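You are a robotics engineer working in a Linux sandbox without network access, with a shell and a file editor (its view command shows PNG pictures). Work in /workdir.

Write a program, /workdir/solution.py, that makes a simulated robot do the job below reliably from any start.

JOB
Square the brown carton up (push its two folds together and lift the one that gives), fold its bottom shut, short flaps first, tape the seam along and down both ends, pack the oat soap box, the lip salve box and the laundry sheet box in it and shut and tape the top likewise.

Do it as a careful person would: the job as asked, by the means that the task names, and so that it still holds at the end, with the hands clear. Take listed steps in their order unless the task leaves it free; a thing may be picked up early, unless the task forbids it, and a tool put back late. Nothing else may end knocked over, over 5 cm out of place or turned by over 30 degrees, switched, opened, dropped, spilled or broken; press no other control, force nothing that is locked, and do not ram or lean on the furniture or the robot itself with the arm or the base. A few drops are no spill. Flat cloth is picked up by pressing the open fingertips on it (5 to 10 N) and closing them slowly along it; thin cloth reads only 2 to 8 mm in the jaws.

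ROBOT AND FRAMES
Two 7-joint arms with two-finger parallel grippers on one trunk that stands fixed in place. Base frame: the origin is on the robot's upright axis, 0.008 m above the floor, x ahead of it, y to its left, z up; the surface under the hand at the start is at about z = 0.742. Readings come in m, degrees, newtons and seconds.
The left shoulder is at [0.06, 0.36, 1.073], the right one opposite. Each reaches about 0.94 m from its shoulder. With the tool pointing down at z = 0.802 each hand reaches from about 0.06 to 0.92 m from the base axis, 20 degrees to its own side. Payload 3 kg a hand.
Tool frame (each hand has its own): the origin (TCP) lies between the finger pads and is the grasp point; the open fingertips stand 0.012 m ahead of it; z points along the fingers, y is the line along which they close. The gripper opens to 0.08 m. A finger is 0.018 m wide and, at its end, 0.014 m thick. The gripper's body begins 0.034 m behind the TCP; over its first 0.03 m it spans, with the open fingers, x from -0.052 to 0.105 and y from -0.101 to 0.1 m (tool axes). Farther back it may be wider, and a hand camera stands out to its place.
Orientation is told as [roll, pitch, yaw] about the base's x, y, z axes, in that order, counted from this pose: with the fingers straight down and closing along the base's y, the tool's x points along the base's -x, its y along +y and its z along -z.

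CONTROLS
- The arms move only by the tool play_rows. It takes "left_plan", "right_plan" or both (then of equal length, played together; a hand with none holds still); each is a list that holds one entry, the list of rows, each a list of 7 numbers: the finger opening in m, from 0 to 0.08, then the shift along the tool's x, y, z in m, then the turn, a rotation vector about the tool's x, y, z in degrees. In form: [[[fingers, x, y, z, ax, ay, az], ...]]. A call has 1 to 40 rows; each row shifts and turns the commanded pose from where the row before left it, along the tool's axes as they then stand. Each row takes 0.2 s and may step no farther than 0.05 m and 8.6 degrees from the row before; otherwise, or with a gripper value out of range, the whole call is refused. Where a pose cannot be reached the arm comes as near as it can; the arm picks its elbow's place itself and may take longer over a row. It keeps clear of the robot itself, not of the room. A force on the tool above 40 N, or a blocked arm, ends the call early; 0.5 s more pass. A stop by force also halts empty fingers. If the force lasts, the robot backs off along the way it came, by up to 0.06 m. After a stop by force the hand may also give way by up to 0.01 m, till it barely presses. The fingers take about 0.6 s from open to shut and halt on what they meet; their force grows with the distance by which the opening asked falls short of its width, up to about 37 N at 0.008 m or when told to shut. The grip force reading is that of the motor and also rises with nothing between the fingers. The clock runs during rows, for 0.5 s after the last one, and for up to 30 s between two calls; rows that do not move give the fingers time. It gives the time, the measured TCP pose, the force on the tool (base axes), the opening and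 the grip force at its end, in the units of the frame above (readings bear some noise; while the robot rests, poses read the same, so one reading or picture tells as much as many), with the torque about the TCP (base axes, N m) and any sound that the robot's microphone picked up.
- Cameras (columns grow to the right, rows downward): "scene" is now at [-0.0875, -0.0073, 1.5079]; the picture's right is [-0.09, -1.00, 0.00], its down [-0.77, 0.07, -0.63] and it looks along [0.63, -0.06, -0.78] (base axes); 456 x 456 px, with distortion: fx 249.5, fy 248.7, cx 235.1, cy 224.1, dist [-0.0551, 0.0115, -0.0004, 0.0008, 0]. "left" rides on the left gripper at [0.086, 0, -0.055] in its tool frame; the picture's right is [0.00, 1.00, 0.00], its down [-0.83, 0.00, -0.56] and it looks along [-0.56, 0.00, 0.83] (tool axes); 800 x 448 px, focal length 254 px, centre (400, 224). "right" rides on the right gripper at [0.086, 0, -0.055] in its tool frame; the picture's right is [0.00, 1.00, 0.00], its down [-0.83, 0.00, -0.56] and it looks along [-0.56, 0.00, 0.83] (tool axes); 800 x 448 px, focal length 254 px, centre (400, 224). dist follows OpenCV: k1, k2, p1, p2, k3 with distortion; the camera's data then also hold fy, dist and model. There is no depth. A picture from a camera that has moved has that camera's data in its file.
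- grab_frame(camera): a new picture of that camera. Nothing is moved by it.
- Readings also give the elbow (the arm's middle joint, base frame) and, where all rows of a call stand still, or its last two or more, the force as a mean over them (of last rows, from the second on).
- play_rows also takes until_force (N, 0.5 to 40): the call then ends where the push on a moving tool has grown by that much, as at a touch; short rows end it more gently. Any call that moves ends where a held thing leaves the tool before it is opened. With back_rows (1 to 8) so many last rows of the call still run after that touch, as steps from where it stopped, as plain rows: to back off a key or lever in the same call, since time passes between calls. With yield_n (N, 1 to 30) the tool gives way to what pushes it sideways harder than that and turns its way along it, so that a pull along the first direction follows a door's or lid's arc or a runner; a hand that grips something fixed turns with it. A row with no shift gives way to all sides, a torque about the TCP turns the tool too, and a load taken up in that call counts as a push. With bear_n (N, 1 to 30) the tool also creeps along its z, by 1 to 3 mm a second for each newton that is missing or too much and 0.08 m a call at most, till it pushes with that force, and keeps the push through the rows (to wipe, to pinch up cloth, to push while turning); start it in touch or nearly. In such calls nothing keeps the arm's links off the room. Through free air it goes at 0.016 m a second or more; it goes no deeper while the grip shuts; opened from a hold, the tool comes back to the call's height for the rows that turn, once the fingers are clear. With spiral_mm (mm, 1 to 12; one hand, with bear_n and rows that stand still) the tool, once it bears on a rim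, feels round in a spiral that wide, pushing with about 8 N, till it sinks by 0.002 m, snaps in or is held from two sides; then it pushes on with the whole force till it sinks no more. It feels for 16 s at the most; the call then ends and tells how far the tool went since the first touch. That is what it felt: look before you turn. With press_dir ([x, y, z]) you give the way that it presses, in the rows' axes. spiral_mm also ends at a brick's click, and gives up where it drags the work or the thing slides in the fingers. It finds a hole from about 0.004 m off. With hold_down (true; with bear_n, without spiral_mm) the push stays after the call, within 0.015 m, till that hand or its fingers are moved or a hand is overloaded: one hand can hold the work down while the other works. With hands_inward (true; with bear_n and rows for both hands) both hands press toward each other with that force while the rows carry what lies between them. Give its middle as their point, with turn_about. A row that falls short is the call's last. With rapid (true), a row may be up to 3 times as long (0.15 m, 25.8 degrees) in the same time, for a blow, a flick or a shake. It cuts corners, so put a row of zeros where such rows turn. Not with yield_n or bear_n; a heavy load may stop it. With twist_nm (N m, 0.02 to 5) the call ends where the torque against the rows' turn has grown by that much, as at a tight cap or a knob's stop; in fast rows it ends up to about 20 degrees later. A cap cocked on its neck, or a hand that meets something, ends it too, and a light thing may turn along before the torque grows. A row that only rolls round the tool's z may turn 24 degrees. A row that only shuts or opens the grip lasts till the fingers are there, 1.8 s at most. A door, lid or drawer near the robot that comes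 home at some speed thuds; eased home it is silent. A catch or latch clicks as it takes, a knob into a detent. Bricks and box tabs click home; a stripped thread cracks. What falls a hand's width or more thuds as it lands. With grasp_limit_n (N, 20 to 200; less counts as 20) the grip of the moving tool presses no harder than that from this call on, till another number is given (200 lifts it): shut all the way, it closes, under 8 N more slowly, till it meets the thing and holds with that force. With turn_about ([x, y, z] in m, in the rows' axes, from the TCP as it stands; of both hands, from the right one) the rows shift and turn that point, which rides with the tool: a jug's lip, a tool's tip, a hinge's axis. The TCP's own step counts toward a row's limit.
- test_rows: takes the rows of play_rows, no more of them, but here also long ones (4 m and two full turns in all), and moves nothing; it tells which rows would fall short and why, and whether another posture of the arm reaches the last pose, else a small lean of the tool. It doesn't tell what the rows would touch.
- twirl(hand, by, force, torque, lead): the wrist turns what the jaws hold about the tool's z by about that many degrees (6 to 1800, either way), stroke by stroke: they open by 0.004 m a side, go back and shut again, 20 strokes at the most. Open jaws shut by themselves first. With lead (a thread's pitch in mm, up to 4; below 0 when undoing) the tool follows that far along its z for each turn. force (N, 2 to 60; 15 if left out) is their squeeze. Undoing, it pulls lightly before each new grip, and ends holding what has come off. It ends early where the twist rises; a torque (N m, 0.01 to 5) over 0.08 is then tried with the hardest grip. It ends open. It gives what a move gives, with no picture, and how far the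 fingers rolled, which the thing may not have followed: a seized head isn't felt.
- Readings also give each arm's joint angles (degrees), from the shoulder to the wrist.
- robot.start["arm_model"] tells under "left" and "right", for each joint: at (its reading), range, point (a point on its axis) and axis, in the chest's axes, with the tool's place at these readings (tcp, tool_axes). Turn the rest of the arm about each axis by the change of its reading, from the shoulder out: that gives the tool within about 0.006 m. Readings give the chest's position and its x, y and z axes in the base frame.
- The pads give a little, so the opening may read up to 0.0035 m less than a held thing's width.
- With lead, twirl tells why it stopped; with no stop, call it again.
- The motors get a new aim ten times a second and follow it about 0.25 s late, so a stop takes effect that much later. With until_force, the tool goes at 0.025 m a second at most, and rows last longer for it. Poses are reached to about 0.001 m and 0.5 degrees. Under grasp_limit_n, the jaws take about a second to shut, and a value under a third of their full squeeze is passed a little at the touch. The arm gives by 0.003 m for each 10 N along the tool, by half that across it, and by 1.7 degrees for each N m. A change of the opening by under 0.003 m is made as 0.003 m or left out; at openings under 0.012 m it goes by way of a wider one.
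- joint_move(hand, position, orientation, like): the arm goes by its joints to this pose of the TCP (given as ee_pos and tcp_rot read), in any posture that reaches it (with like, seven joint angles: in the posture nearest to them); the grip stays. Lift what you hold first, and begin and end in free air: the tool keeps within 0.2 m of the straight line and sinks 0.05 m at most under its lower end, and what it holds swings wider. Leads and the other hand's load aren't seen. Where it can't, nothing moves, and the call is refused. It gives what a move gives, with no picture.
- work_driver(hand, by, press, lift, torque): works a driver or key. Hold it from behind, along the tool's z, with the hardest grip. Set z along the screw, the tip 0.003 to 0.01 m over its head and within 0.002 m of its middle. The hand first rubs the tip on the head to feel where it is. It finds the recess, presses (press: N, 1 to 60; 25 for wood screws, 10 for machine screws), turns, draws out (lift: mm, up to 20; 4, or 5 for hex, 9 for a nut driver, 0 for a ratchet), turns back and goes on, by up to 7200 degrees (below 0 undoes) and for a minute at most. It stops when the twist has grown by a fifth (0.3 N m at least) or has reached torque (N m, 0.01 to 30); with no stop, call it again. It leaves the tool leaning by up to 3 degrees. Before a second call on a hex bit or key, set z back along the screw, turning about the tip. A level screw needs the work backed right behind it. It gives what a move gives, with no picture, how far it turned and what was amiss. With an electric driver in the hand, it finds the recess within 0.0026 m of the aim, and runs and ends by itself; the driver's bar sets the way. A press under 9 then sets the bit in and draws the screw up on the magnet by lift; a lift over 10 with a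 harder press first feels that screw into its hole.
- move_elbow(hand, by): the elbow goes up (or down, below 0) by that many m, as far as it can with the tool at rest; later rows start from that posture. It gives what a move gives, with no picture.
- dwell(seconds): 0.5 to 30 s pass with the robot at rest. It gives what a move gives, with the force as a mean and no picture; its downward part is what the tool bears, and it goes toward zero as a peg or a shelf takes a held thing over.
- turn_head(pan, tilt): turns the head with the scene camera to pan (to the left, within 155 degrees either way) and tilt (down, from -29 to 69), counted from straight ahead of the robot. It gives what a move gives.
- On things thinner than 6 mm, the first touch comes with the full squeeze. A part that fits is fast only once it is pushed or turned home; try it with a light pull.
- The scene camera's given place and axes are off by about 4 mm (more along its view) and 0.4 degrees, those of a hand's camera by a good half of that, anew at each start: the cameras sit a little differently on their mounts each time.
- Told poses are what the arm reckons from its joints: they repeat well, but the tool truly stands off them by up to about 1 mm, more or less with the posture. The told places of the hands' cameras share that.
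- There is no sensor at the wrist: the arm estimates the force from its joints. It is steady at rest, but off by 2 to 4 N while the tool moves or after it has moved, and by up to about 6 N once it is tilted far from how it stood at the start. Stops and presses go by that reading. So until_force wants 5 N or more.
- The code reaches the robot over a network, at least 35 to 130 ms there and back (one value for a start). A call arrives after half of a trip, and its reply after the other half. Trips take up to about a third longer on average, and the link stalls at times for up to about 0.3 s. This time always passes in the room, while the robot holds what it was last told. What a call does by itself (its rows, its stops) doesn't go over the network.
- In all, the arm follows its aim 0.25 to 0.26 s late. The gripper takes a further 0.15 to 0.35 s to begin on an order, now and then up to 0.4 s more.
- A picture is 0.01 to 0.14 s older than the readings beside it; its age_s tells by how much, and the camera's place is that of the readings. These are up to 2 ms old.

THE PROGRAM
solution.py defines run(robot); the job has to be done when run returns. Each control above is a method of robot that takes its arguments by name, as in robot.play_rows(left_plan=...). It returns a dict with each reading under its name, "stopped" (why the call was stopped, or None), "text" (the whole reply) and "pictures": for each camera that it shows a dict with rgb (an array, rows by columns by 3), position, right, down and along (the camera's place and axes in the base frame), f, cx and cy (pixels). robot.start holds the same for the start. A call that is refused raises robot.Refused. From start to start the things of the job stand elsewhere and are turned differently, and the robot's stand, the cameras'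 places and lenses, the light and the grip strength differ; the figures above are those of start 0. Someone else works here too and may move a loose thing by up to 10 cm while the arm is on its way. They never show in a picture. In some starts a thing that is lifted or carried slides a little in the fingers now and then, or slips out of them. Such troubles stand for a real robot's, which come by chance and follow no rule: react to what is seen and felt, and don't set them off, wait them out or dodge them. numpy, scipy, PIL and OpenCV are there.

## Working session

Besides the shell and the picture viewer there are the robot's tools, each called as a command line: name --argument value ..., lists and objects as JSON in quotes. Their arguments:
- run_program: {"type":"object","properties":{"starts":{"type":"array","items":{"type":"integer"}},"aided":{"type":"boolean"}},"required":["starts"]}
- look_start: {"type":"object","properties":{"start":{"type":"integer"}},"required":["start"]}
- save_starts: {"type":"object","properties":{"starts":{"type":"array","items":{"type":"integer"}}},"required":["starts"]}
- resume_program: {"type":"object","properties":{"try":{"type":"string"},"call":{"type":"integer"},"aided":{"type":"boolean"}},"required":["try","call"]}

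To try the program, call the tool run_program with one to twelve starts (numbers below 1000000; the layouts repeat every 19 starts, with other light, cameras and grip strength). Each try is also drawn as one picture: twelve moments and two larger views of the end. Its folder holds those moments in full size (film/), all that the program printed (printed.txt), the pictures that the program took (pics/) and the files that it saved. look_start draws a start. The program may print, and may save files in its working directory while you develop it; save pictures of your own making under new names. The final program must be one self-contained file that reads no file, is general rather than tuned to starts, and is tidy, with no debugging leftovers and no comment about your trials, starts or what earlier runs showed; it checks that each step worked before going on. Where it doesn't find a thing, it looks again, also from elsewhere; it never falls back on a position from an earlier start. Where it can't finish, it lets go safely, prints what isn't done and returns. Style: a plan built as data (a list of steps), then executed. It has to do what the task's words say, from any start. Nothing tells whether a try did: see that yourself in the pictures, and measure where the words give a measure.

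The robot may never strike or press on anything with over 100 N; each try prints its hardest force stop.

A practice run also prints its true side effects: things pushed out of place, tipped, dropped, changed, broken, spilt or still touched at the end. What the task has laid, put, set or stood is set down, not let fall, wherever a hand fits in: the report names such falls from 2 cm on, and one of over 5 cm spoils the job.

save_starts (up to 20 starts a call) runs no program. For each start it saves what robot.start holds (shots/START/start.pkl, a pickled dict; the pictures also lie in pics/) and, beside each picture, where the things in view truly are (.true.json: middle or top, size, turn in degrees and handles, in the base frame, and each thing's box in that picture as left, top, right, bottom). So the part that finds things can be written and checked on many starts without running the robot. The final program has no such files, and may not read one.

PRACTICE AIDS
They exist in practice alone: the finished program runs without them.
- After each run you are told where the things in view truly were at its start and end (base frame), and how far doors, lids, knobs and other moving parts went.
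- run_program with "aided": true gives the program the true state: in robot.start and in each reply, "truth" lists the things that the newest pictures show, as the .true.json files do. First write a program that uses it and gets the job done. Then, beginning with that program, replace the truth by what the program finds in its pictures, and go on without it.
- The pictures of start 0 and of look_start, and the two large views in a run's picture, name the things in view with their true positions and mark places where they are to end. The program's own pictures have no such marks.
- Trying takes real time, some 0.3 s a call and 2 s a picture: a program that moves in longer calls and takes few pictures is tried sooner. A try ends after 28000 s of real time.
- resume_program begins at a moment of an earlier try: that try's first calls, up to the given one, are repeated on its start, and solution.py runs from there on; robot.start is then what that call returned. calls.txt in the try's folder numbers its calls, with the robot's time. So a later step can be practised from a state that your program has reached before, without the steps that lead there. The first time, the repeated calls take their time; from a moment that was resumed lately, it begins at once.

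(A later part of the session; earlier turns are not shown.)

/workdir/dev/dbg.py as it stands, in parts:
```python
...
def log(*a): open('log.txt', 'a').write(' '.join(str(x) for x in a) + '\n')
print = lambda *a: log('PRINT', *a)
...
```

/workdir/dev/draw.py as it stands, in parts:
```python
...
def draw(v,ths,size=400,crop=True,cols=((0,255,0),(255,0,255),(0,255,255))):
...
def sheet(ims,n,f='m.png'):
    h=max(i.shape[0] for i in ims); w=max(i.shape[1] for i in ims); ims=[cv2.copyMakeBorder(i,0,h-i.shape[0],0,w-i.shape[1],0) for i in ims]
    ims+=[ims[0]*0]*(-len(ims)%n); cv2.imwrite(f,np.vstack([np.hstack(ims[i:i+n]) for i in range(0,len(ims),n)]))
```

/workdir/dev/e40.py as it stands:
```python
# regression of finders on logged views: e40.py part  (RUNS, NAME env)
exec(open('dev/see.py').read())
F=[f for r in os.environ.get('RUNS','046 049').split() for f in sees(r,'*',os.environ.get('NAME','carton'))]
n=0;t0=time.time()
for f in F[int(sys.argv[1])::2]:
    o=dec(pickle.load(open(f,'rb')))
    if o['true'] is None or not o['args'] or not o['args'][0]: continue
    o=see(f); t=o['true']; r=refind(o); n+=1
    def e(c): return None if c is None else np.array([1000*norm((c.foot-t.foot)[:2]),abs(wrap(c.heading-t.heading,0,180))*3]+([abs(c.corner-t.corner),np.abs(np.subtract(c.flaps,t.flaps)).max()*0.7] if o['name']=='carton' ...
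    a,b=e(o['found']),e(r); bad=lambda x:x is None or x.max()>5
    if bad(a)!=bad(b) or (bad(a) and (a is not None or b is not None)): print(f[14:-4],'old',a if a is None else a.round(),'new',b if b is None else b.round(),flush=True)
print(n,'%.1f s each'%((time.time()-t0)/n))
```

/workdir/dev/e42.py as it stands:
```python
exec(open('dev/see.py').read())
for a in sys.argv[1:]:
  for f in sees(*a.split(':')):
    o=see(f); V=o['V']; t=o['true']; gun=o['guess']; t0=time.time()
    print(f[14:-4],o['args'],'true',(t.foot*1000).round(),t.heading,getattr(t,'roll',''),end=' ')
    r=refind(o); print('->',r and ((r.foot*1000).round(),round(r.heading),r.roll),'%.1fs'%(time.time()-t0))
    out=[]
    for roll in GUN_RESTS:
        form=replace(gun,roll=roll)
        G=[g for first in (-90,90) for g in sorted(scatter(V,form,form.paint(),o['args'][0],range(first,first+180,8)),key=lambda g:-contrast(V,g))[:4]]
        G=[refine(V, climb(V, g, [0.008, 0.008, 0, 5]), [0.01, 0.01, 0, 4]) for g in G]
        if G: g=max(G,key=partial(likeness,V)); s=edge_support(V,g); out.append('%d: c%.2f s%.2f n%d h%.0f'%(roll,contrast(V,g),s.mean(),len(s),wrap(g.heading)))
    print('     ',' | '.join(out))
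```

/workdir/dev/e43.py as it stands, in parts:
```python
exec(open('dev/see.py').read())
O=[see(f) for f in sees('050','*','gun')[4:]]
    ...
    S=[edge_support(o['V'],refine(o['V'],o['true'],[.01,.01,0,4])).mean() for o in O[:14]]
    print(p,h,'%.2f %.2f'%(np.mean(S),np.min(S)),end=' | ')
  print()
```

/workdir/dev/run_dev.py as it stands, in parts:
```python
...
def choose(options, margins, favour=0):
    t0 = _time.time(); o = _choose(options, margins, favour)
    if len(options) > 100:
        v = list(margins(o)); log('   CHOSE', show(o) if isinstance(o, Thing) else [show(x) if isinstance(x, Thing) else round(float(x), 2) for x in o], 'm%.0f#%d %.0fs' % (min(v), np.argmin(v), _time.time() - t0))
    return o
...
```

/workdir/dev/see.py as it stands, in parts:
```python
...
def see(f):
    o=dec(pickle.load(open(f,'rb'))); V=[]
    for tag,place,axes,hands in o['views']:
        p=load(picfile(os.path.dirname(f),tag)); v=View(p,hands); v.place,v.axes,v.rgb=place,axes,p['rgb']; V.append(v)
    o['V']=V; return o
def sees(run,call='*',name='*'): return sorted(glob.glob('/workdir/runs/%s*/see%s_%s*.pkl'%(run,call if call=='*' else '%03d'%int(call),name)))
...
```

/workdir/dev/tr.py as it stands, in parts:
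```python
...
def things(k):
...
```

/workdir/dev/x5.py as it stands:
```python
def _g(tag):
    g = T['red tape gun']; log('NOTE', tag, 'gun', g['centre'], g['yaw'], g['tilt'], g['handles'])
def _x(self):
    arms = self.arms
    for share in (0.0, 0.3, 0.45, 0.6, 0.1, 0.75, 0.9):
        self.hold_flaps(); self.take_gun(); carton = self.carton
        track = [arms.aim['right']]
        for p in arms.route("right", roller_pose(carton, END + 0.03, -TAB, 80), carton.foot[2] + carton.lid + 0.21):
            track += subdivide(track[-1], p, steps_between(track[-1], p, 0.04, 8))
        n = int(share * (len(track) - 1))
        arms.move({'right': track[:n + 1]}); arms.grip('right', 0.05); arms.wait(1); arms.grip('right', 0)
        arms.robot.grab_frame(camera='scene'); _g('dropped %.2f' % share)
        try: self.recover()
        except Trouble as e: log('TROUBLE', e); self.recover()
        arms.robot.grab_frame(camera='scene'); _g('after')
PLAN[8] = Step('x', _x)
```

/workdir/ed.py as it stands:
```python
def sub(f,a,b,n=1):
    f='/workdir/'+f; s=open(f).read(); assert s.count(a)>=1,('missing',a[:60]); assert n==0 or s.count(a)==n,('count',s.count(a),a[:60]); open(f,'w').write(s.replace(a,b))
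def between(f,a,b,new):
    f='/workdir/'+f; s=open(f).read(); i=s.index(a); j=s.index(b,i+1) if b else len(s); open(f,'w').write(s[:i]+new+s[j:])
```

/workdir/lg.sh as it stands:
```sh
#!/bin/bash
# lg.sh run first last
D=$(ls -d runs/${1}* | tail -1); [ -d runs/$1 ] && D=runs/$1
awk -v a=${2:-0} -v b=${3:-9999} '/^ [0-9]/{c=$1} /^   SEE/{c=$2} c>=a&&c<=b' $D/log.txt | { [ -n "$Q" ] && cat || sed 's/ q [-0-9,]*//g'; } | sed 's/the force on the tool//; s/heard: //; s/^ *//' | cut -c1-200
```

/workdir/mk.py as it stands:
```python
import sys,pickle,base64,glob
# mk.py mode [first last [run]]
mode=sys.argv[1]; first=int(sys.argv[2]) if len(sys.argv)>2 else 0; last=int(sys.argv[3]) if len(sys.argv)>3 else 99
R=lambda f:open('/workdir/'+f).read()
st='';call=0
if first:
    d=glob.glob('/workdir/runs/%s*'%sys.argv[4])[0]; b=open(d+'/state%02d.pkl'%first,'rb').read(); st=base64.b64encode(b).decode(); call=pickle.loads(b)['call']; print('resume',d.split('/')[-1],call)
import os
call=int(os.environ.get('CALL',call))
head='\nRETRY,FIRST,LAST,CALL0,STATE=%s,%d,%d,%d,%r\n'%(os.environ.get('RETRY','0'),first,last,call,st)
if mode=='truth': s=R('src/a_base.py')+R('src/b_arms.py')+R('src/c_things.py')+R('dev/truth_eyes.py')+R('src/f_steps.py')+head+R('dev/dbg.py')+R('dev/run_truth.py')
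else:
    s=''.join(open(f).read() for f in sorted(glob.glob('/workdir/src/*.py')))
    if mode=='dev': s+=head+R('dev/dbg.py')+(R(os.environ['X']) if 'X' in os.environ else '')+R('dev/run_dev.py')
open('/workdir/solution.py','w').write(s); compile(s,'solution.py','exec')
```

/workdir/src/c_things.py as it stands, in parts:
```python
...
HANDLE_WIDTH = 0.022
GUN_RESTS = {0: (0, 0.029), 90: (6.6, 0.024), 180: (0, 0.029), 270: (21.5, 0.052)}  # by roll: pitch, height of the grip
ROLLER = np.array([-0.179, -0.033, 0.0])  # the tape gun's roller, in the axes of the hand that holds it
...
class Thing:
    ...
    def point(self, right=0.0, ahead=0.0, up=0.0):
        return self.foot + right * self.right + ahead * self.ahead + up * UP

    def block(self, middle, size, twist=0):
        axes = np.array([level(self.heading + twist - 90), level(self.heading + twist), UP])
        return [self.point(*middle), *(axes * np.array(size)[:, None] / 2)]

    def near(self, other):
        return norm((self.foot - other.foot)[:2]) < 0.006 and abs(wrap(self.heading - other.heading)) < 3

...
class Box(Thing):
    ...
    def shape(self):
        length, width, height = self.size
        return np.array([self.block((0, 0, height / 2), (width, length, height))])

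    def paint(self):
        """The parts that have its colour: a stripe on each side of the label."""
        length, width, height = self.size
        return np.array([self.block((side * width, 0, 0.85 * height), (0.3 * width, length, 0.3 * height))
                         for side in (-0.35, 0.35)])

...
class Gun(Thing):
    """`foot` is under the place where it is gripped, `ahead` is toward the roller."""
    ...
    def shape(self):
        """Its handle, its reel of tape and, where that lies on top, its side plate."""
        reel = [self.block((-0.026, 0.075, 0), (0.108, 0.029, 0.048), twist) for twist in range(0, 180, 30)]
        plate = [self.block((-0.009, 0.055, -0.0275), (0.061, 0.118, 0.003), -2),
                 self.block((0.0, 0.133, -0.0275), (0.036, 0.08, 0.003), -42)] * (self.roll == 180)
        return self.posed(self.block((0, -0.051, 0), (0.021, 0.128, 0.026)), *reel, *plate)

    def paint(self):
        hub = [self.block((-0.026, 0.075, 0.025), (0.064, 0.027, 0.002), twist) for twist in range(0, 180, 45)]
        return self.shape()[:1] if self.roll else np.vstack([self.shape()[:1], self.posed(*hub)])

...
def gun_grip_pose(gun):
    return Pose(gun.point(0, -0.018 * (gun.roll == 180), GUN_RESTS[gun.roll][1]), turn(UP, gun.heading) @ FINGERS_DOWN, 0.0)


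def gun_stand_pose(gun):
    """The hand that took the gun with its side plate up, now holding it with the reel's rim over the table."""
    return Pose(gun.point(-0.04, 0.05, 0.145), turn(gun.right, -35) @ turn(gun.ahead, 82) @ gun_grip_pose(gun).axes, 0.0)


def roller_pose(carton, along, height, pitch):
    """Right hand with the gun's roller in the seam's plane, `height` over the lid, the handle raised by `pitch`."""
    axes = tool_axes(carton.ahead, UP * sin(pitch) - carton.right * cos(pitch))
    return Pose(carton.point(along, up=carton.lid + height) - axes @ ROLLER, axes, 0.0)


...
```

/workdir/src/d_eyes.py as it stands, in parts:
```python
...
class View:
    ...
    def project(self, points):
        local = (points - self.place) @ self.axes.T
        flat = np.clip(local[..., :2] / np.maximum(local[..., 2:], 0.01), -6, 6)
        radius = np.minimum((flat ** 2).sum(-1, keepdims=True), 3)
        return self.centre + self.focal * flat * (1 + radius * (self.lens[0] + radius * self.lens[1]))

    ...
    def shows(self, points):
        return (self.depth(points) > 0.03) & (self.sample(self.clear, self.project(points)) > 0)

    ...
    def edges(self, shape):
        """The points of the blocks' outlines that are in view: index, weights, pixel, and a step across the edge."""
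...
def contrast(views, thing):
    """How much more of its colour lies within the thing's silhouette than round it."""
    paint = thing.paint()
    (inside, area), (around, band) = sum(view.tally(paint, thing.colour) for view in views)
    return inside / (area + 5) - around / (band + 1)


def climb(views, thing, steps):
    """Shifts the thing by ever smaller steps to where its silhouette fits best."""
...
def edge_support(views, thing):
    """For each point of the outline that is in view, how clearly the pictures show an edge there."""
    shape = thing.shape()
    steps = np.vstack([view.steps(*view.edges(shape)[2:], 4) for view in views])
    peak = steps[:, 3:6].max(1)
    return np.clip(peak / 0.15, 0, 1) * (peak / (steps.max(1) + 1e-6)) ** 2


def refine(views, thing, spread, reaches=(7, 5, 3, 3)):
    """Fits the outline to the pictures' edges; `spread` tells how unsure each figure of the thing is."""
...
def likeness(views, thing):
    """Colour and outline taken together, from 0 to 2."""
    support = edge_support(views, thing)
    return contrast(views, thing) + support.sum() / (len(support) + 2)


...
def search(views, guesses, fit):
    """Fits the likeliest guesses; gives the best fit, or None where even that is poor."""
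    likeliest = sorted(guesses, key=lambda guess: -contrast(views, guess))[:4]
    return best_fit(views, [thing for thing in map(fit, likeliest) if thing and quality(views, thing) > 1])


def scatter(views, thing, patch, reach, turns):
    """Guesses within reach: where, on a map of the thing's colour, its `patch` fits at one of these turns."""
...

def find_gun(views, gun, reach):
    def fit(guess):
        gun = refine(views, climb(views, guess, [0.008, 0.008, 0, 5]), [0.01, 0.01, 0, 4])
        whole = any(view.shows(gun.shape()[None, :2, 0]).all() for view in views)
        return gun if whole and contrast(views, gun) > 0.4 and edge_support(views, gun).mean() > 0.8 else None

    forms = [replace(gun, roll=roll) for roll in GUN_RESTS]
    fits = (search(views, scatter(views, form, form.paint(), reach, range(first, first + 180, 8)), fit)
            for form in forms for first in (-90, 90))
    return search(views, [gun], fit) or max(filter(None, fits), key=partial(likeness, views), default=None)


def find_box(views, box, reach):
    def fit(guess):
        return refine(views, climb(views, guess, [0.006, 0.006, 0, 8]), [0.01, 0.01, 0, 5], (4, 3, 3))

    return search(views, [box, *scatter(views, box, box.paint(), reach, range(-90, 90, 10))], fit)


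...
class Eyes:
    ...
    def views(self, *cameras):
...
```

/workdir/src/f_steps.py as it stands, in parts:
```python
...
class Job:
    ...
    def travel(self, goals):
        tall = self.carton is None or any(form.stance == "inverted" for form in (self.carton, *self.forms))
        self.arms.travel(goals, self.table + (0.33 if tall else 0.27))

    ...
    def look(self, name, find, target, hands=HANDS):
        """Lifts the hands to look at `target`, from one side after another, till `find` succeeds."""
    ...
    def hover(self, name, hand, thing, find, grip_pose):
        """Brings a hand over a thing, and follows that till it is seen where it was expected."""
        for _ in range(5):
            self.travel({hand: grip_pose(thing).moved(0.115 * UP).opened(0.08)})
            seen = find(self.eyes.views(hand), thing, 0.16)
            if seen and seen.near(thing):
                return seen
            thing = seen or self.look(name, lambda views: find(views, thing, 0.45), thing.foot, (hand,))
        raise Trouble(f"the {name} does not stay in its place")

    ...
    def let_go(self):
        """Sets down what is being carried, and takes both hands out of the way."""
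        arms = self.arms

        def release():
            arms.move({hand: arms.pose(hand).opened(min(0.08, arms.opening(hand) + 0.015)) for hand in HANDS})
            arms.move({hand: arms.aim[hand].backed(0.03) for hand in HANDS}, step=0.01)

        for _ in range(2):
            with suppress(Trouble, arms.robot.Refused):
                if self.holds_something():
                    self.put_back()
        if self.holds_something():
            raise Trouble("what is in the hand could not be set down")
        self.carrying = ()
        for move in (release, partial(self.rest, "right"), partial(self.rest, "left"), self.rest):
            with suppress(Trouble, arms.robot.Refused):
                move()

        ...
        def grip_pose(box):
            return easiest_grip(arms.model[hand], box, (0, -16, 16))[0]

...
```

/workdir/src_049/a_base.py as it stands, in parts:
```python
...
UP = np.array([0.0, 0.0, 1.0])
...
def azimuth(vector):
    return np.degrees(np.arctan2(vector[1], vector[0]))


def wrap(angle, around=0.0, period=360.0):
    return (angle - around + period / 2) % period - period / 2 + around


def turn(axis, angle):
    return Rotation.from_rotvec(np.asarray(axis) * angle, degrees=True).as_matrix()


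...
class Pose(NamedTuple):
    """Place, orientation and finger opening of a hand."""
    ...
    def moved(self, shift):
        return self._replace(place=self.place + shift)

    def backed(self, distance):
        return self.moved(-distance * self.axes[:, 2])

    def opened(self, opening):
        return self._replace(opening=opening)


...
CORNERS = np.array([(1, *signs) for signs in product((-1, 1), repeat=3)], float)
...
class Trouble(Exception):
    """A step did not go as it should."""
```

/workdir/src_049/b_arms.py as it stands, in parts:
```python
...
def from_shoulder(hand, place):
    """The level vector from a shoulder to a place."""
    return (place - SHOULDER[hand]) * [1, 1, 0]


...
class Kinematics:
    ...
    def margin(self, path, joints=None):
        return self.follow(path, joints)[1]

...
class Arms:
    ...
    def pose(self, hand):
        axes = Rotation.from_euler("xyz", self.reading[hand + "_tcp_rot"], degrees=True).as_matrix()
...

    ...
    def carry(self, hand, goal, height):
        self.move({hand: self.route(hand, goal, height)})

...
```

```bash
cd /workdir && python3 - <<'E'
from ed import *
sub('src/c_things.py','180: (0, 0.029)','180: (2, 0.028)')
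between('src/d_eyes.py','def find_gun','def find_box','''def find_gun(views, gun, reach):
    def fit(guess):
        gun = refine(views, climb(views, guess, [0.008, 0.008, 0, 5]), [0.01, 0.01, 0, 4])
        whole = any(view.shows(gun.shape()[None, :2, 0]).all() for view in views)
        return gun if whole and edge_support(views, gun).mean() > 0.7 and likeness(views, gun) > 1.4 else None

    guesses = [scatter(views, form, form.paint(), reach, range(first, first + 180, 8))
               for form in (replace(gun, roll=roll) for roll in GUN_RESTS) for first in (-90, 90)]
    return max(filter(None, (search(views, some, fit) for some in ([gun], *guesses))), key=partial(likeness, views), default=None)


''')
sub('dev/e40.py',"if o['name']=='carton' else []","if o['name']=='carton' else [abs(c.roll-t.roll),abs(wrap(c.heading-t.heading))] if o['name']=='gun' else []")
E
export OMP_NUM_THREADS=1 RUNS="042 043 045 046 048 049 050" NAME=gun; (python3 dev/e40.py 0 > /tmp/a0 & python3 dev/e40.py 1 > /tmp/a1; wait); cat /tmp/a0 /tmp/a1 | sort
```

```text
045_start41/see012_gun2 old None new [2. 0. 0. 0.]
045_start41/see160_gun34 old [136.   0.   0. 180.] new [1. 2. 0. 1.]
045_start41/see164_gun35 old [0. 1. 0. 0.] new None
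045_start41/see168_gun36 old None new [1. 2. 0. 1.]
045_start41/see174_gun38 old [131.   0.   0. 180.] new [1. 1. 0. 0.]
045_start41/see178_gun39 old [1. 0. 0. 0.] new None
045_start41/see202_gun44 old [145.   0.   0. 180.] new [1. 2. 0. 1.]
045_start41/see206_gun45 old [1. 1. 0. 0.] new None
045_start41/see210_gun46 old [ 99.   0.   0. 180.] new [1. 1. 0. 0.]
045_start41/see214_gun47 old [1. 0. 0. 0.] new None
045_start41/see218_gun48 old [144.   0.   0. 180.] new [1. 2. 0. 1.]
045_start41/see242_gun53 old [142.   0.   0. 180.] new [1. 2. 0. 1.]
045_start41/see246_gun54 old [0. 0. 0. 0.] new None
045_start41/see250_gun55 old [ 99.   0.   0. 180.] new [1. 2. 0. 1.]
045_start41/see254_gun56 old [1. 0. 0. 0.] new None
045_start41/see258_gun57 old [ 93.   0.   0. 180.] new [1. 1. 0. 0.]
045_start41/see282_gun62 old [ 99.   0.   0. 180.] new [1. 2. 0. 1.]
045_start41/see286_gun63 old [1. 0. 0. 0.] new None
045_start41/see290_gun64 old [ 99.   0.   0. 180.] new [1. 2. 0. 1.]
045_start41/see294_gun65 old [1. 0. 0. 0.] new None
045_start41/see298_gun66 old [ 94.   0.   0. 180.] new [1. 2. 0. 1.]
046_start44/see012_gun2 old None new [4. 1. 0. 0.]
048_start53/see012_gun2 old None new [5. 0. 0. 0.]
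049_start51/see160_gun34 old None new [ 3.  2. 90.  1.]
049_start51/see162_gun35 old None new [ 3.  2. 90.  1.]
049_start51/see165_gun36 old None new [ 2.  2. 90.  1.]
049_start51/see192_gun42 old None new [ 3.  2. 90.  1.]
049_start51/see194_gun43 old None new [ 3.  2. 90.  1.]
049_start51/see197_gun44 old None new [ 2.  2. 90.  1.]
049_start51/see224_gun50 old None new [ 3.  2. 90.  1.]
049_start51/see226_gun51 old None new [ 3.  2. 90.  1.]
049_start51/see229_gun52 old None new [ 2.  2. 90.  1.]
049_start53/see012_gun2 old None new [5. 0. 0. 0.]
049_start53/see133_gun29 old None new [1. 2. 0. 1.]
049_start53/see139_gun31 old None new [1. 2. 0. 1.]
049_start53/see145_gun33 old None new [1. 1. 0. 0.]
049_start53/see151_gun35 old None new [6. 1. 0. 0.]
049_start53/see157_gun37 old None new [4. 1. 0. 0.]
049_start53/see184_gun43 old None new [0. 2. 0. 1.]
049_start53/see190_gun45 old None new [0. 2. 0. 1.]
049_start53/see196_gun47 old None new [1. 2. 0. 1.]
049_start53/see202_gun49 old None new [1. 2. 0. 1.]
049_start53/see208_gun51 old None new [2. 1. 0. 0.]
049_start53/see235_gun57 old None new [1. 2. 0. 1.]
049_start53/see241_gun59 old None new [1. 2. 0. 1.]
049_start53/see247_gun61 old None new [1. 1. 0. 0.]
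049_start53/see253_gun63 old None new [3. 1. 0. 0.]
049_start53/see259_gun65 old None new [5. 1. 0. 0.]
049_start53/see286_gun71 old None new [1. 1. 0. 0.]
049_start53/see292_gun73 old None new [1. 2. 0. 1.]
049_start53/see298_gun75 old None new [1. 2. 0. 1.]
049_start53/see304_gun77 old None new [1. 1. 0. 0.]
049_start53/see310_gun79 old None new [2. 1. 0. 0.]
050_start55/see190_gun10 old [3. 6. 0. 2.] new [3. 3. 0. 1.]
050_start55/see194_gun11 old None new [2. 1. 0. 0.]
050_start55/see197_gun12 old None new [1. 2. 0. 1.]
050_start55/see202_gun14 old None new [2. 1. 0. 0.]
050_start55/see205_gun15 old None new [1. 0. 0. 0.]
050_start55/see210_gun17 old None new [2. 0. 0. 0.]
050_start55/see213_gun18 old None new [2. 2. 0. 1.]
050_start55/see218_gun20 old None new [1. 1. 0. 0.]
050_start55/see232_gun23 old None new [1. 1. 0. 0.]
050_start55/see235_gun24 old None new [2. 1. 0. 0.]
050_start55/see240_gun26 old None new [2. 0. 0. 0.]
050_start55/see246_gun28 old None new [2. 1. 0. 0.]
050_start55/see252_gun30 old None new [2. 1. 0. 0.]
050_start55/see255_gun31 old None new [2. 0. 0. 0.]
82 1.2 s each
83 1.2 s each
```

```bash
cd /workdir && sed -i 's/for share in (0.0, 0.3,/for share in (0.0, 0.3,/; s/arms.robot.grab_frame(camera=.scene.); _g(.dropped %.2f. % share)/log("NOTE dropped", share)/' dev/x5.py && X=dev/x5.py python3 mk.py dev 8 8 049_start55
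```

```text
resume 049_start55 115
```

resume_program --try "049_start55" --call 115 --aided true

```text
start 55: the program ran to its end; ended at 382 s after 86 calls; force stops 0; side effects: tape gun is still touched; picture: runs/051_start55/film.png
truly, at the start (base frame, m): oat soap box middle [0.641, 0.201, 0.768], turned -175.0 degrees; brown carton inside top [0.514, -0.201, 0.827], turned -61.0 degrees; lip salve box middle [0.643, 0.118, 0.763], turned 176.0 degrees; laundry sheet box middle [0.645, 0.038, 0.767], turned -177.0 degrees; toiletries tray middle [0.643, 0.122, 0.753], turned -179.0 degrees; brown carton back bottom flap middle [0.547, -0.354, 0.759], turned to 0.0 degrees (shut 90.0, open 0.0); brown carton back wall middle [0.625, -0.311, 0.759], turned to 178.0 degrees (shut 90.0, open 0.0); orange t-shirt middle [0.918, 0.257, 0.784], its own corners (two of the hem, then the upper outer ends) [[0.923, 0.177, 0.754], [0.914, 0.25, 0.754], [1.016, 0.306, 0.753], [0.841, 0.201, 0.753]], the middle of its top edge [0.94, 0.341, 0.757], 21% lying open; washing tub middle [0.927, 0.254, 0.783], turned -90.0 degrees; brown carton front bottom flap middle [0.475, -0.222, 0.75], turned to 0.0 degrees (shut 90.0, open 0.0); brown carton back top flap middle [0.703, -0.269, 0.759], turned to 0.0 degrees (shut 90.0, open 0.0); brown carton left bottom flap middle [0.462, -0.189, 0.756], turned to 0.0 degrees (shut 90.0, open 0.0); brown carton left top flap middle [0.611, -0.108, 0.756], turned to 0.0 degrees (shut 90.0, open 0.0); brown carton left wall middle [0.536, -0.149, 0.756], turned to 2.0 degrees (shut 90.0, open 0.0); brown carton front top flap middle [0.631, -0.137, 0.75], turned to 0.0 degrees (shut 90.0, open 0.0);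 red tape gun middle [0.642, -0.607, 0.777], turned 17.0 degrees
truly, at the end (base frame, m): brown carton middle [0.536, -0.195, 0.875], turned -20.0 degrees; oat soap box middle [0.641, 0.201, 0.768], turned -175.0 degrees; brown carton inside top [0.563, -0.122, 0.919], turned -20.0 degrees; lip salve box middle [0.643, 0.118, 0.763], turned 176.0 degrees; laundry sheet box middle [0.645, 0.038, 0.767], turned -177.0 degrees; red tape gun middle [0.641, -0.537, 0.842], turned 51.0 degrees; brown carton front top flap middle [0.537, -0.194, 0.786], turned to 1.3 degrees (shut 90.0, open 0.0); brown carton back bottom flap middle [0.584, -0.081, 0.948], turned to 53.3 degrees (shut 90.0, open 0.0); brown carton right wall middle [0.671, -0.162, 0.875], turned to 87.5 degrees (shut 90.0, open 0.0); carton leaflet middle [0.95, -0.307, 0.881], turned -82.0 degrees; brown carton front bottom flap middle [0.547, -0.166, 0.948], turned to 53.1 degrees (shut 90.0, open 0.0); brown carton left bottom flap middle [0.496, -0.1, 0.922], turned to 88.8 degrees (shut 90.0, open 0.0); brown carton right top flap middle [0.671, -0.162, 0.79], turned to 0.0 degrees (shut 90.0, open 0.0); brown carton right bottom flap middle [0.635, -0.147, 0.922], turned to 88.8 degrees (shut 90.0, open 0.0); brown carton left wall middle [0.461, -0.085, 0.875], turned to 87.5 degrees (shut 90.0, open 0.0); brown carton back wall middle [0.595, -0.052, 0.875], turned to 92.5 degrees (shut 90.0, open 0.0)
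truly, parts that move: brown carton back bottom flap turns from 90 (shut) to 0 (open) degrees: 0 at the start, 0 to 90.3 on the way, 53.3 at the end; brown carton back wall turns from 90 (shut) to 0 (open) degrees: 178 at the start, 92 to 178 on the way, 92.5 at the end; brown carton front bottom flap turns from 90 (shut) to 0 (open) degrees: 0 at the start, 0 to 90.2 on the way, 53.1 at the end; brown carton back top flap turns from 90 (shut) to 0 (open) degrees: 0 at the start, 0 to 1 on the way, 0.7 at the end; brown carton left bottom flap turns from 90 (shut) to 0 (open) degrees: 0 at the start, 0 to 90 on the way, 88.8 at the end; brown carton left top flap turns from 90 (shut) to 0 (open) degrees: 0 at the start, 0 to 0.1 on the way, 0.1 at the end; brown carton left wall turns from 90 (shut) to 0 (open) degrees: 2 at the start, 2 to 88 on the way, 87.5 at the end; brown carton front top flap turns from 90 (shut) to 0 (open) degrees: 0 at the start, 0 to 1.5 on the way, 1.3 at the end
```

```bash
cd /workdir && cat > ev.sh <<'E'
#!/bin/bash
# ev.sh run : events without plain moves and carton sightings
grep -v "carton r" runs/$1*/log.txt | grep -P "^(?! \d)|stopped(?!.*as was asked)|reach|thud" | sed 's/ q [-0-9,]*//g' | cut -c1-${2:-150}
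E
chmod +x ev.sh; ./ev.sh 051
```

```text
STEP 8 x call 115 t238
   SEE 126 gun r0.16 true (611,-634,748) 17.0 roll 0 err -0,-1,1/-0.2 q0.92,0.96
NOTE dropped 0.0
   SEE 143 gun r0.16 true (639,-676,748) 25.0 roll 0 err 0,-0,1/0.2 q0.90,0.93
   SEE 147 gun r0.16 true (639,-676,748) 25.0 roll 0 err 0,1,1/0.7 q0.92,0.97
NOTE after gun [0.641, -0.606, 0.777] 17.0 0 [[0.556, -0.651, 0.777]]
   SEE 172 gun r0.16 true (610,-635,748) 17.0 roll 0 err 0,1,1/0.5 q0.91,0.96
 177 t339 | l 504,-102,942 F -0,0,13 w68.9 | r 618,-596,1139 F 1,-0,0 w49.9 heard: thud
NOTE dropped 0.3
   SEE 188 gun r0.16 true (555,-443,748) 73.0 roll 180 err 0,4,1/0.4 ROLL 90 q0.75,0.71
   SEE 192 gun r0.16 true (555,-443,748) 73.0 roll 180 err -0,0,1/0.1 q0.85,0.72
 196 t377 | r 628,-576,946 F 0,1,-5 w22.0 right hand out of reach, approached as far as the arm can: row 21 (row 21: the arm is stretched; short by 0.
TROUBLE the right hand could not reach its pose
 197 t380 | r 626,-573,907 F 1,1,-4 w22.0 right hand out of reach, approached as far as the arm can: row 11 (row 11: the arm is stretched; short by 0.
 198 t382 | r 624,-572,887 F 1,1,-5 w22.0 right hand out of reach, approached as far as the arm can: row 6 (row 6: the arm is stretched; short by 0.00
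TROUBLE 8 #198 _x recover let_go what is in the hand could not be set down
STOPPED
```

```bash
cd /workdir && cat > dev/sup.py <<'E'
# sup.py run:call:name ... : supported (green) / unsupported (red) outline points of the refined truth
exec(open('dev/see.py').read())
ims=[]
for a in sys.argv[1:]:
    o=see(sees(*a.split(':'))[0]); t=refine(o['V'],o['true'],[.01,.01,0,4])
    for v in o['V']:
        im=draw(v,[t],400,cols=()); H,W=v.rgb.shape[:2]
        p=np.clip(v.project(CORNERS@t.shape()).reshape(-1,2),0,[W,H]); c=(p.min(0)+p.max(0))/2; r=max((p.max(0)-p.min(0)).max()*0.62,20); s=200/r
        for q,k in zip(v.edges(t.shape())[2],edge_support([v],t)): cv2.circle(im,tuple(((q-c+r)*s).astype(int)),2,(0,255,0) if k>0.6 else (255,0,255),-1)
        ims.append(im); print(a,'%.2f %.2f'%(contrast([v],t),edge_support([v],t).mean()))
sheet(ims,min(4,len(ims)))
E
OMP_NUM_THREADS=1 python3 dev/sup.py 051:188 051:192 050:194 050:197
```

```text
051:188 0.82 0.87
051:192 0.87 0.74
050:194 0.84 0.77
050:197 0.70 0.87
```

View /workdir/m.png

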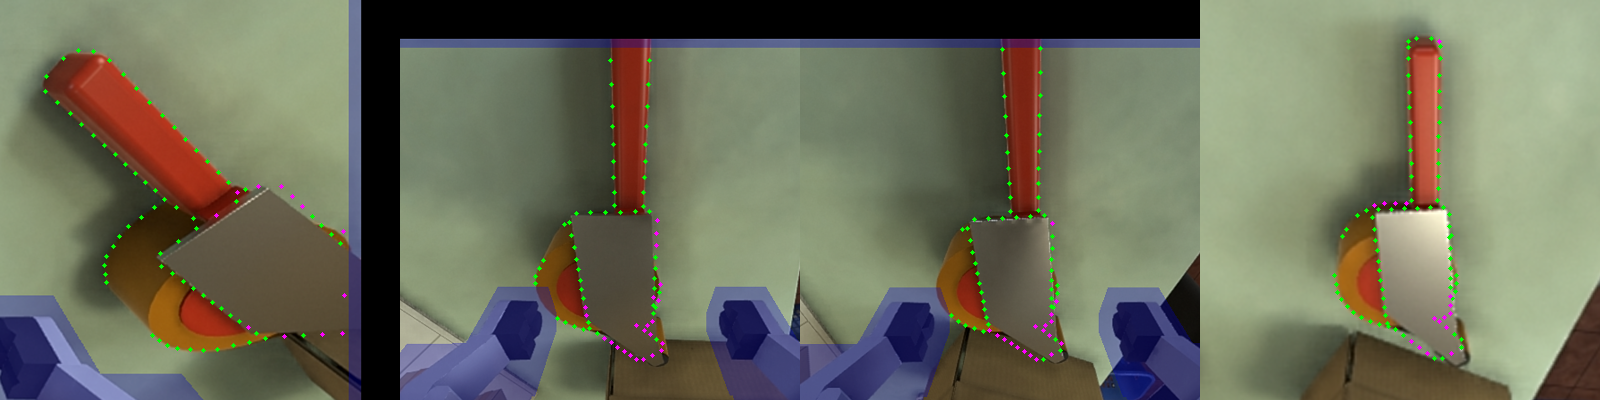

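```bash
cd /workdir && python3 - <<'E'
from ed import *
sub('src/c_things.py','''[self.block((-0.009, 0.055, -0.0275), (0.061, 0.118, 0.003), -2),
                 self.block((0.0, 0.133, -0.0275), (0.036, 0.08, 0.003), -42)] * (self.roll == 180)''','''[self.block((right, ahead, -0.0275), (width, length, 0.003), twist) for right, ahead, width, length, twist in
                 ((-0.012, 0.056, 0.056, 0.12, 0), (0.006, 0.072, 0.034, 0.15, -5), (0.001, 0.131, 0.036, 0.085, -42))
                 if self.roll == 180]''')
between('src/c_things.py','def gun_stand_pose','def roller_pose','''def gun_stand_pose(gun):
    """The hand that took the gun with its side plate up, now holding it with the reel's rim over the table."""
    return Pose(gun.point(up=0.145), turn(gun.right, -35) @ turn(gun.ahead, 82) @ gun_grip_pose(gun).axes, 0.0)


''')
sub('src/f_steps.py','''        arms = self.arms
        arms.carry("right", gun_stand_pose(self.gun_home), self.table + 0.2)
''','''        arms = self.arms
        poses = [gun_stand_pose(Gun(self.gun_home.point(ahead=0.08), heading)) for heading in range(-20, -130, -10)]
        arms.carry("right", choose(poses, lambda pose: [arms.model["right"].margin([pose, pose.backed(0.12)])]), self.table + 0.2)
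''')
E
OMP_NUM_THREADS=1 python3 dev/sup.py 051:188 051:192 050:194 050:197; OMP_NUM_THREADS=1 python3 dev/e42.py 051:188; cat > dev/e45.py <<'E'
for f in ('off2','tr'): exec(open('/workdir/dev/%s.py'%f).read())
for k in range(19):
    g=things(k).get('gun')
    if g: print(k,(g.foot*1000).round(),g.heading,[int(K['right'].margin([p,p.backed(0.12)])) for p in [gun_stand_pose(Gun(g.point(ahead=0.08), h)) for h in range(-20,-150,-20)]])
E
OMP_NUM_THREADS=1 python3 dev/e45.py
```

```text
051:188 0.82 0.95
051:192 0.86 0.87
050:194 0.84 0.86
050:197 0.70 0.90
051_start55/see188_gun10 (0.16,) true [ 555. -443.  748.] 73.0 180 -> (array([ 556., -439.,  749.]), 73, 90) 1.0s
      0: c0.61 s0.67 n48 h74 | 90: c0.75 s0.71 n39 h73 | 180: c0.77 s0.50 n39 h-107 | 270: c0.59 s0.48 n43 h-99
0 [ 716. -595.  742.] 2.0 [-60, 21, 33, 38, 6, -5, 32]
2 [ 559. -662.  757.] 9.0 [0, 34, 48, 34, 17, -71, 13]
5 [ 548. -453.  758.] -13.0 [39, 46, 26, 11, -34, 6, 17]
7 [ 677. -610.  751.] 3.0 [-40, 26, 38, 40, 8, -23, 27]
8 [ 631. -568.  749.] -10.0 [5, 35, 46, 35, 6, -21, 26]
9 [ 638. -650.  751.] 21.0 [-23, 29, 42, 40, 11, -43, 22]
11 [ 730. -576.  756.] -5.0 [-62, 21, 33, 37, 4, 0, 34]
12 [ 674. -410.  745.] 7.0 [29, 43, 40, 13, -55, 19, 43]
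13 [ 598. -679.  751.] -14.0 [-57, 21, 39, 46, 22, -46, 11]
14 [ 586. -471.  741.] -12.0 [32, 49, 34, 19, -24, 5, 24]
```

```bash
cd /workdir && python3 - <<'E'
from ed import *
sub('src/d_eyes.py','.mean() > 0.7 and','.mean() > 0.78 and')
sub('src/f_steps.py','''        poses = [gun_stand_pose(Gun(self.gun_home.point(ahead=0.08), heading)) for heading in range(-20, -130, -10)]
        arms.carry("right", choose(poses, lambda pose: [arms.model["right"].margin([pose, pose.backed(0.12)])]), self.table + 0.2)
''','''        spot = self.gun_home.point(ahead=0.08)
        arms.carry("right", gun_stand_pose(Gun(spot, azimuth(from_shoulder("right", spot)) - 40)), self.table + 0.2)
''')
E
sed -i 's/for share in (0.0, 0.3,/for share in (0.3,/' dev/x5.py; X=dev/x5.py python3 mk.py dev 8 8 049_start55
```

```text
resume 049_start55 115
```

resume_program --try "049_start55" --call 115 --aided true

```text
start 55: the program ran to its end; ended at 450 s after 108 calls; force stops 0; side effects: none; picture: runs/052_start55/film.png
truly, at the start (base frame, m): oat soap box middle [0.641, 0.201, 0.768], turned -175.0 degrees; brown carton inside top [0.514, -0.201, 0.827], turned -61.0 degrees; lip salve box middle [0.643, 0.118, 0.763], turned 176.0 degrees; laundry sheet box middle [0.645, 0.038, 0.767], turned -177.0 degrees; toiletries tray middle [0.643, 0.122, 0.753], turned -179.0 degrees; brown carton back bottom flap middle [0.547, -0.354, 0.759], turned to 0.0 degrees (shut 90.0, open 0.0); brown carton back wall middle [0.625, -0.311, 0.759], turned to 178.0 degrees (shut 90.0, open 0.0); orange t-shirt middle [0.918, 0.257, 0.784], its own corners (two of the hem, then the upper outer ends) [[0.923, 0.177, 0.754], [0.914, 0.25, 0.754], [1.016, 0.306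, 0.753], [0.841, 0.201, 0.753]], the middle of its top edge [0.94, 0.341, 0.757], 21% lying open; washing tub middle [0.927, 0.254, 0.783], turned -90.0 degrees; brown carton front bottom flap middle [0.475, -0.222, 0.75], turned to 0.0 degrees (shut 90.0, open 0.0); brown carton back top flap middle [0.703, -0.269, 0.759], turned to 0.0 degrees (shut 90.0, open 0.0); brown carton left bottom flap middle [0.462, -0.189, 0.756], turned to 0.0 degrees (shut 90.0, open 0.0); brown carton left top flap middle [0.611, -0.108, 0.756], turned to 0.0 degrees (shut 90.0, open 0.0); brown carton left wall middle [0.536, -0.149, 0.756], turned to 2.0 degrees (shut 90.0, open 0.0); brown carton front top flap middle [0.631, -0.137, 0.75], turned to 0.0 degrees (shut 90.0, open 0.0); red tape gun middle [0.642, -0.607, 0.777], turned 17.0 degrees
truly, at the end (base frame, m): brown carton middle [0.545, -0.197, 0.875], turned -21.0 degrees; oat soap box middle [0.641, 0.201, 0.768], turned -175.0 degrees; brown carton inside top [0.572, -0.125, 0.919], turned -21.0 degrees; lip salve box middle [0.643, 0.118, 0.763], turned 176.0 degrees; laundry sheet box middle [0.645, 0.038, 0.767], turned -177.0 degrees; red tape gun middle [0.665, -0.574, 0.798], turned -26.0 degrees; brown carton back bottom flap middle [0.594, -0.084, 0.948], turned to 53.3 degrees (shut 90.0, open 0.0); brown carton left bottom flap middle [0.505, -0.101, 0.922], turned to 88.7 degrees (shut 90.0, open 0.0); brown carton left wall middle [0.47, -0.086, 0.875], turned to 87.7 degrees (shut 90.0, open 0.0); brown carton back wall middle [0.605, -0.055, 0.875], turned to 92.3 degrees (shut 90.0, open 0.0); toiletries tray middle [0.643, 0.122, 0.753], turned -179.0 degrees
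truly, parts that move: brown carton back bottom flap turns from 90 (shut) to 0 (open) degrees: 0 at the start, 0 to 90.3 on the way, 53.3 at the end; brown carton back wall turns from 90 (shut) to 0 (open) degrees: 178 at the start, 92 to 178 on the way, 92.3 at the end; brown carton front bottom flap turns from 90 (shut) to 0 (open) degrees: 0 at the start, 0 to 90.2 on the way, 53.1 at the end; brown carton back top flap turns from 90 (shut) to 0 (open) degrees: 0 at the start, 0 to 0.6 on the way, 0.6 at the end; brown carton left bottom flap turns from 90 (shut) to 0 (open) degrees: 0 at the start, 0 to 90 on the way, 88.7 at the end; brown carton left top flap turns from 90 (shut) to 0 (open) degrees: 0 at the start, 0 to 0.1 on the way, 0.1 at the end; brown carton left wall turns from 90 (shut) to 0 (open) degrees: 2 at the start, 2 to 88 on the way, 87.7 at the end; brown carton front top flap turns from 90 (shut) to 0 (open) degrees: 0 at the start, 0 to 1.3 on the way, 1.2 at the end
```

```bash
cd /workdir && ./ev.sh 052
```

```text
STEP 8 x call 115 t238
   SEE 126 gun r0.16 true (611,-634,748) 17.0 roll 0 err -0,-1,1/-0.1 q0.91,0.97
 131 t263 | l 514,-104,942 F 0,-0,14 w68.9 | r 619,-597,1140 F -0,1,0 w49.9 heard: thud
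NOTE dropped 0.3
   SEE 142 gun r0.16 true (573,-425,748) 68.0 roll 180 err NONE 
   SEE 145 gun r0.45 true (573,-425,748) 68.0 roll 180 err -1,-4,1/0.9 q0.73,0.96
   SEE 148 gun r0.16 true (570,-425,748) 67.0 roll 180 err -2,-0,1/-0.0 q0.86,0.90
   SEE 159 gun r0.16 true (631,-558,748) -26.0 roll 270 err NONE 
   SEE 162 gun r0.45 true (631,-558,748) -26.0 roll 270 err -3,1,1/-0.5 q0.87,0.86
   SEE 165 gun r0.16 true (631,-558,748) -26.0 roll 270 err NONE 
   SEE 168 gun r0.45 true (631,-558,748) -26.0 roll 270 err -5,2,1/-0.2 q0.77,0.83
   SEE 171 gun r0.16 true (631,-558,748) -26.0 roll 270 err NONE 
   SEE 174 gun r0.45 true (631,-558,748) -26.0 roll 270 err -5,2,1/-0.1 q0.77,0.82
   SEE 177 gun r0.16 true (631,-558,748) -26.0 roll 270 err NONE 
   SEE 180 gun r0.45 true (631,-558,748) -26.0 roll 270 err -6,2,1/-0.2 q0.77,0.83
   SEE 183 gun r0.16 true (631,-558,748) -26.0 roll 270 err NONE 
   SEE 186 gun r0.45 true (631,-558,748) -26.0 roll 270 err -5,3,1/-0.3 q0.76,0.83
TROUBLE the tape gun does not stay in its place
   SEE 193 gun r0.16 true (631,-558,748) -26.0 roll 270 err NONE 
   SEE 196 gun r0.45 true (631,-558,748) -26.0 roll 270 err -3,1,1/-0.4 q0.85,0.84
   SEE 199 gun r0.16 true (631,-558,748) -26.0 roll 270 err NONE 
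   SEE 202 gun r0.45 true (631,-558,748) -26.0 roll 270 err -5,2,1/-0.1 q0.78,0.82
   SEE 205 gun r0.16 true (631,-558,748) -26.0 roll 270 err NONE 
   SEE 208 gun r0.45 true (631,-558,748) -26.0 roll 270 err -6,2,1/-0.3 q0.77,0.83
   SEE 211 gun r0.16 true (631,-558,748) -26.0 roll 270 err NONE 
   SEE 214 gun r0.45 true (631,-558,748) -26.0 roll 270 err -5,3,1/-0.1 q0.76,0.83
   SEE 217 gun r0.16 true (631,-558,748) -26.0 roll 270 err NONE 
   SEE 220 gun r0.45 true (631,-558,748) -26.0 roll 270 err -5,2,1/-0.1 q0.76,0.82
TROUBLE 8 #220 _x recover take_gun hover the tape gun does not stay in its place
STOPPED
```

```bash
cd /workdir && OMP_NUM_THREADS=1 python3 dev/sup.py 052:159 052:162 052:165; ./lg.sh 052 149 158
```

```text
052:159 0.66 0.72
052:162 0.87 0.84
052:165 0.71 0.71
149 t297 | r 561,-442,777 F -1,1,1 w59.6
150 t298 | r 561,-442,777 F -1,1,1 w22.0
151 t300 | r 561,-443,876 F 1,1,-4 w22.0
152 t306 | r 687,-612,894 F -1,-0,-4 w22.0
153 t308 | r 687,-611,877 F 0,-1,-3 w22.0 stopped in row 7 (right hand):  changed by as much as was asked; the commanded pose now lies on the row's line, as far along as t
154 t309 | r 687,-612,877 F 1,-0,0 w80.1
155 t312 | r 587,-676,891 F 1,-0,-1 w80.1
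156 t314 | r 589,-676,1080 F 0,-0,-0 w80.1
157 t317 | r 561,-443,1079 F -1,-0,1 w80.1
158 t318 | r 561,-442,892 F -0,0,-0 w80.1
```

View /workdir/m.png

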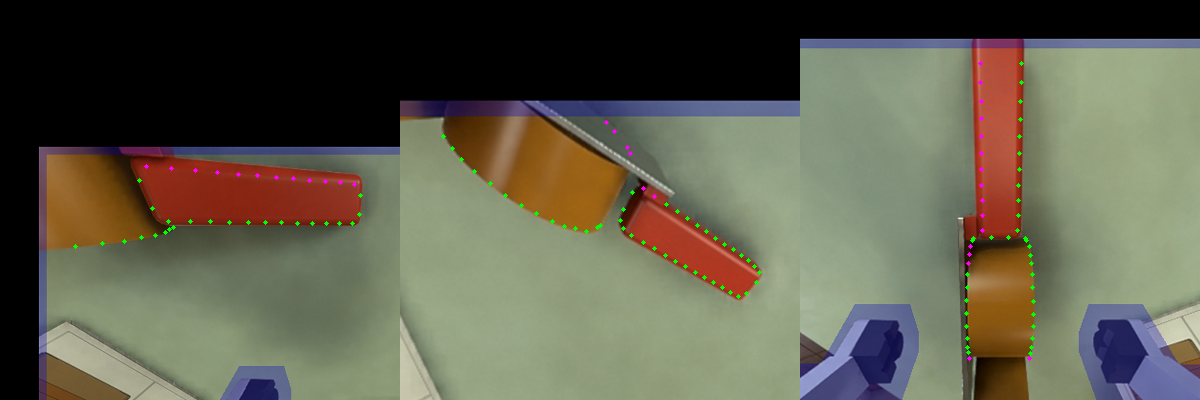

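```bash
cd /workdir && python3 - <<'E'
from ed import *
sub('src/c_things.py','''                 if self.roll == 180]''','''                 if self.roll]''')
sub('src/c_things.py','''and, where that lies on top, its side plate''','''and, unless it lies on that, its side plate''')
sub('src/c_things.py','(0.021, 0.128, 0.026)','(0.021, 0.128, 0.031 if self.roll % 180 else 0.026)')
sub('src/f_steps.py','''        arms.carry("right", gun_stand_pose(Gun(spot, azimuth(from_shoulder("right", spot)) - 40)), self.table + 0.2)
''','''        self.gun = Gun(spot, azimuth(from_shoulder("right", spot)) - 40, 270)
        arms.carry("right", gun_stand_pose(self.gun), self.table + 0.2)
''')
E
OMP_NUM_THREADS=1 python3 dev/e42.py 052:162 052:165 052:168 049_start51:160:gun 049_start51:162:gun; X=dev/x5.py python3 mk.py dev 8 8 049_start55
```

```text
052_start55/see162_gun7 (0.45,) true [ 631. -558.  748.] -26.0 270 -> (array([ 628., -556.,  749.]), 333, 270) 1.5s
      0: c0.39 s0.42 n65 h155 | 90: c0.79 s0.54 n58 h-22 | 180: c0.59 s0.53 n48 h-19 | 270: c0.82 s0.93 n52 h-27
052_start55/see165_gun8 (0.16,) true [ 631. -558.  748.] -26.0 270 -> (array([ 632., -557.,  749.]), 334, 270) 1.2s
      0: c0.62 s0.55 n26 h156 | 90: c0.74 s0.55 n54 h-26 | 180: c0.52 s0.50 n25 h156 | 270: c0.90 s0.80 n66 h-26
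052_start55/see168_gun9 (0.45,) true [ 631. -558.  748.] -26.0 270 -> (array([ 626., -555.,  749.]), 333, 270) 1.7s
      0: c0.19 s0.31 n67 h174 | 90: c0.64 s0.40 n63 h-18 | 180: c0.66 s0.52 n67 h-8 | 270: c0.69 s0.86 n77 h-25
049_start51/see160_gun34 (0.45,) true [ 563. -715.  751.] 6.0 0 -> (array([ 566., -714.,  752.]), 5, 90) 1.4s
      0: c0.46 s0.48 n67 h-0 | 90: c0.69 s0.90 n66 h5 | 180: c0.75 s0.53 n71 h8 | 270: c0.66 s0.54 n80 h-1
049_start51/see162_gun35 (0.45,) true [ 563. -715.  751.] 6.0 0 -> (array([ 566., -714.,  752.]), 5, 90) 1.7s
      0: c0.44 s0.61 n64 h9 | 90: c0.70 s0.90 n66 h5 | 180: c0.60 s0.47 n72 h8 | 270: c0.63 s0.70 n79 h6
resume 049_start55 115
```

```bash
cd /workdir && python3 - <<'E'
from ed import *
between('src/f_steps.py','''            self.travel({hand: grip_pose(thing).moved(0.115''','''        raise Trouble(f"the {name} does not stay in''','''            above = {hand: grip_pose(thing).moved(0.115 * UP).opened(0.08)}
            self.travel(above)
            seen = (find(self.eyes.views(hand), thing, 0.16)
                    or self.look(name, partial(find, thing=thing, reach=0.45), thing.foot, (hand,)))
            if seen.near(thing):
                self.travel(above)
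                return seen
            thing = seen
'''.replace("partial(find, thing=thing, reach=0.45)","lambda views: find(views, thing, 0.45)"))
E
X=dev/x5.py python3 mk.py dev 8 8 049_start55
```

```text
resume 049_start55 115
```

resume_program --try "049_start55" --call 115 --aided true

```text
start 55: the program ran to its end; ended at 524 s after 145 calls; force stops 1, the hardest at 40 N; side effects: none; picture: runs/053_start55/film.png
truly, at the start (base frame, m): oat soap box middle [0.641, 0.201, 0.768], turned -175.0 degrees; brown carton inside top [0.514, -0.201, 0.827], turned -61.0 degrees; lip salve box middle [0.643, 0.118, 0.763], turned 176.0 degrees; laundry sheet box middle [0.645, 0.038, 0.767], turned -177.0 degrees; toiletries tray middle [0.643, 0.122, 0.753], turned -179.0 degrees; brown carton back bottom flap middle [0.547, -0.354, 0.759], turned to 0.0 degrees (shut 90.0, open 0.0); brown carton back wall middle [0.625, -0.311, 0.759], turned to 178.0 degrees (shut 90.0, open 0.0); orange t-shirt middle [0.918, 0.257, 0.784], its own corners (two of the hem, then the upper outer ends) [[0.923, 0.177, 0.754], [0.914, 0.25, 0.754], [1.016, 0.306, 0.753], [0.841, 0.201, 0.753]], the middle of its top edge [0.94, 0.341, 0.757], 21% lying open; washing tub middle [0.927, 0.254, 0.783], turned -90.0 degrees; brown carton front bottom flap middle [0.475, -0.222, 0.75], turned to 0.0 degrees (shut 90.0, open 0.0); brown carton back top flap middle [0.703, -0.269, 0.759], turned to 0.0 degrees (shut 90.0, open 0.0); brown carton left bottom flap middle [0.462, -0.189, 0.756], turned to 0.0 degrees (shut 90.0, open 0.0); brown carton left top flap middle [0.611, -0.108, 0.756], turned to 0.0 degrees (shut 90.0, open 0.0); brown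 carton left wall middle [0.536, -0.149, 0.756], turned to 2.0 degrees (shut 90.0, open 0.0); brown carton front top flap middle [0.631, -0.137, 0.75], turned to 0.0 degrees (shut 90.0, open 0.0); red tape gun middle [0.642, -0.607, 0.777], turned 17.0 degrees
truly, at the end (base frame, m): brown carton middle [0.545, -0.197, 0.875], turned -21.0 degrees; oat soap box middle [0.641, 0.201, 0.768], turned -175.0 degrees; brown carton inside top [0.572, -0.126, 0.919], turned -21.0 degrees; lip salve box middle [0.643, 0.118, 0.763], turned 176.0 degrees; laundry sheet box middle [0.645, 0.038, 0.767], turned -177.0 degrees; red tape gun middle [0.438, -0.847, 0.789], turned -43.0 degrees; brown carton back bottom flap middle [0.593, -0.084, 0.948], turned to 53.3 degrees (shut 90.0, open 0.0); brown carton left bottom flap middle [0.505, -0.102, 0.922], turned to 88.7 degrees (shut 90.0, open 0.0); brown carton left wall middle [0.47, -0.087, 0.875], turned to 87.8 degrees (shut 90.0, open 0.0); brown carton back wall middle [0.604, -0.056, 0.875], turned to 92.2 degrees (shut 90.0, open 0.0); toiletries tray middle [0.643, 0.122, 0.753], turned -179.0 degrees
truly, parts that move: brown carton back bottom flap turns from 90 (shut) to 0 (open) degrees: 0 at the start, 0 to 90.3 on the way, 53.3 at the end; brown carton back wall turns from 90 (shut) to 0 (open) degrees: 178 at the start, 92 to 178 on the way, 92.2 at the end; brown carton front bottom flap turns from 90 (shut) to 0 (open) degrees: 0 at the start, 0 to 90.3 on the way, 53.2 at the end; brown carton back top flap turns from 90 (shut) to 0 (open) degrees: 0 at the start, 0 to 0.5 on the way, 0.2 at the end; brown carton left bottom flap turns from 90 (shut) to 0 (open) degrees: 0 at the start, 0 to 90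 on the way, 88.7 at the end; brown carton left top flap turns from 90 (shut) to 0 (open) degrees: 0 at the start, 0 to 0.1 on the way, 0.1 at the end; brown carton left wall turns from 90 (shut) to 0 (open) degrees: 2 at the start, 2 to 88 on the way, 87.8 at the end; brown carton front top flap turns from 90 (shut) to 0 (open) degrees: 0 at the start, 0 to 1.7 on the way, 1.3 at the end
```

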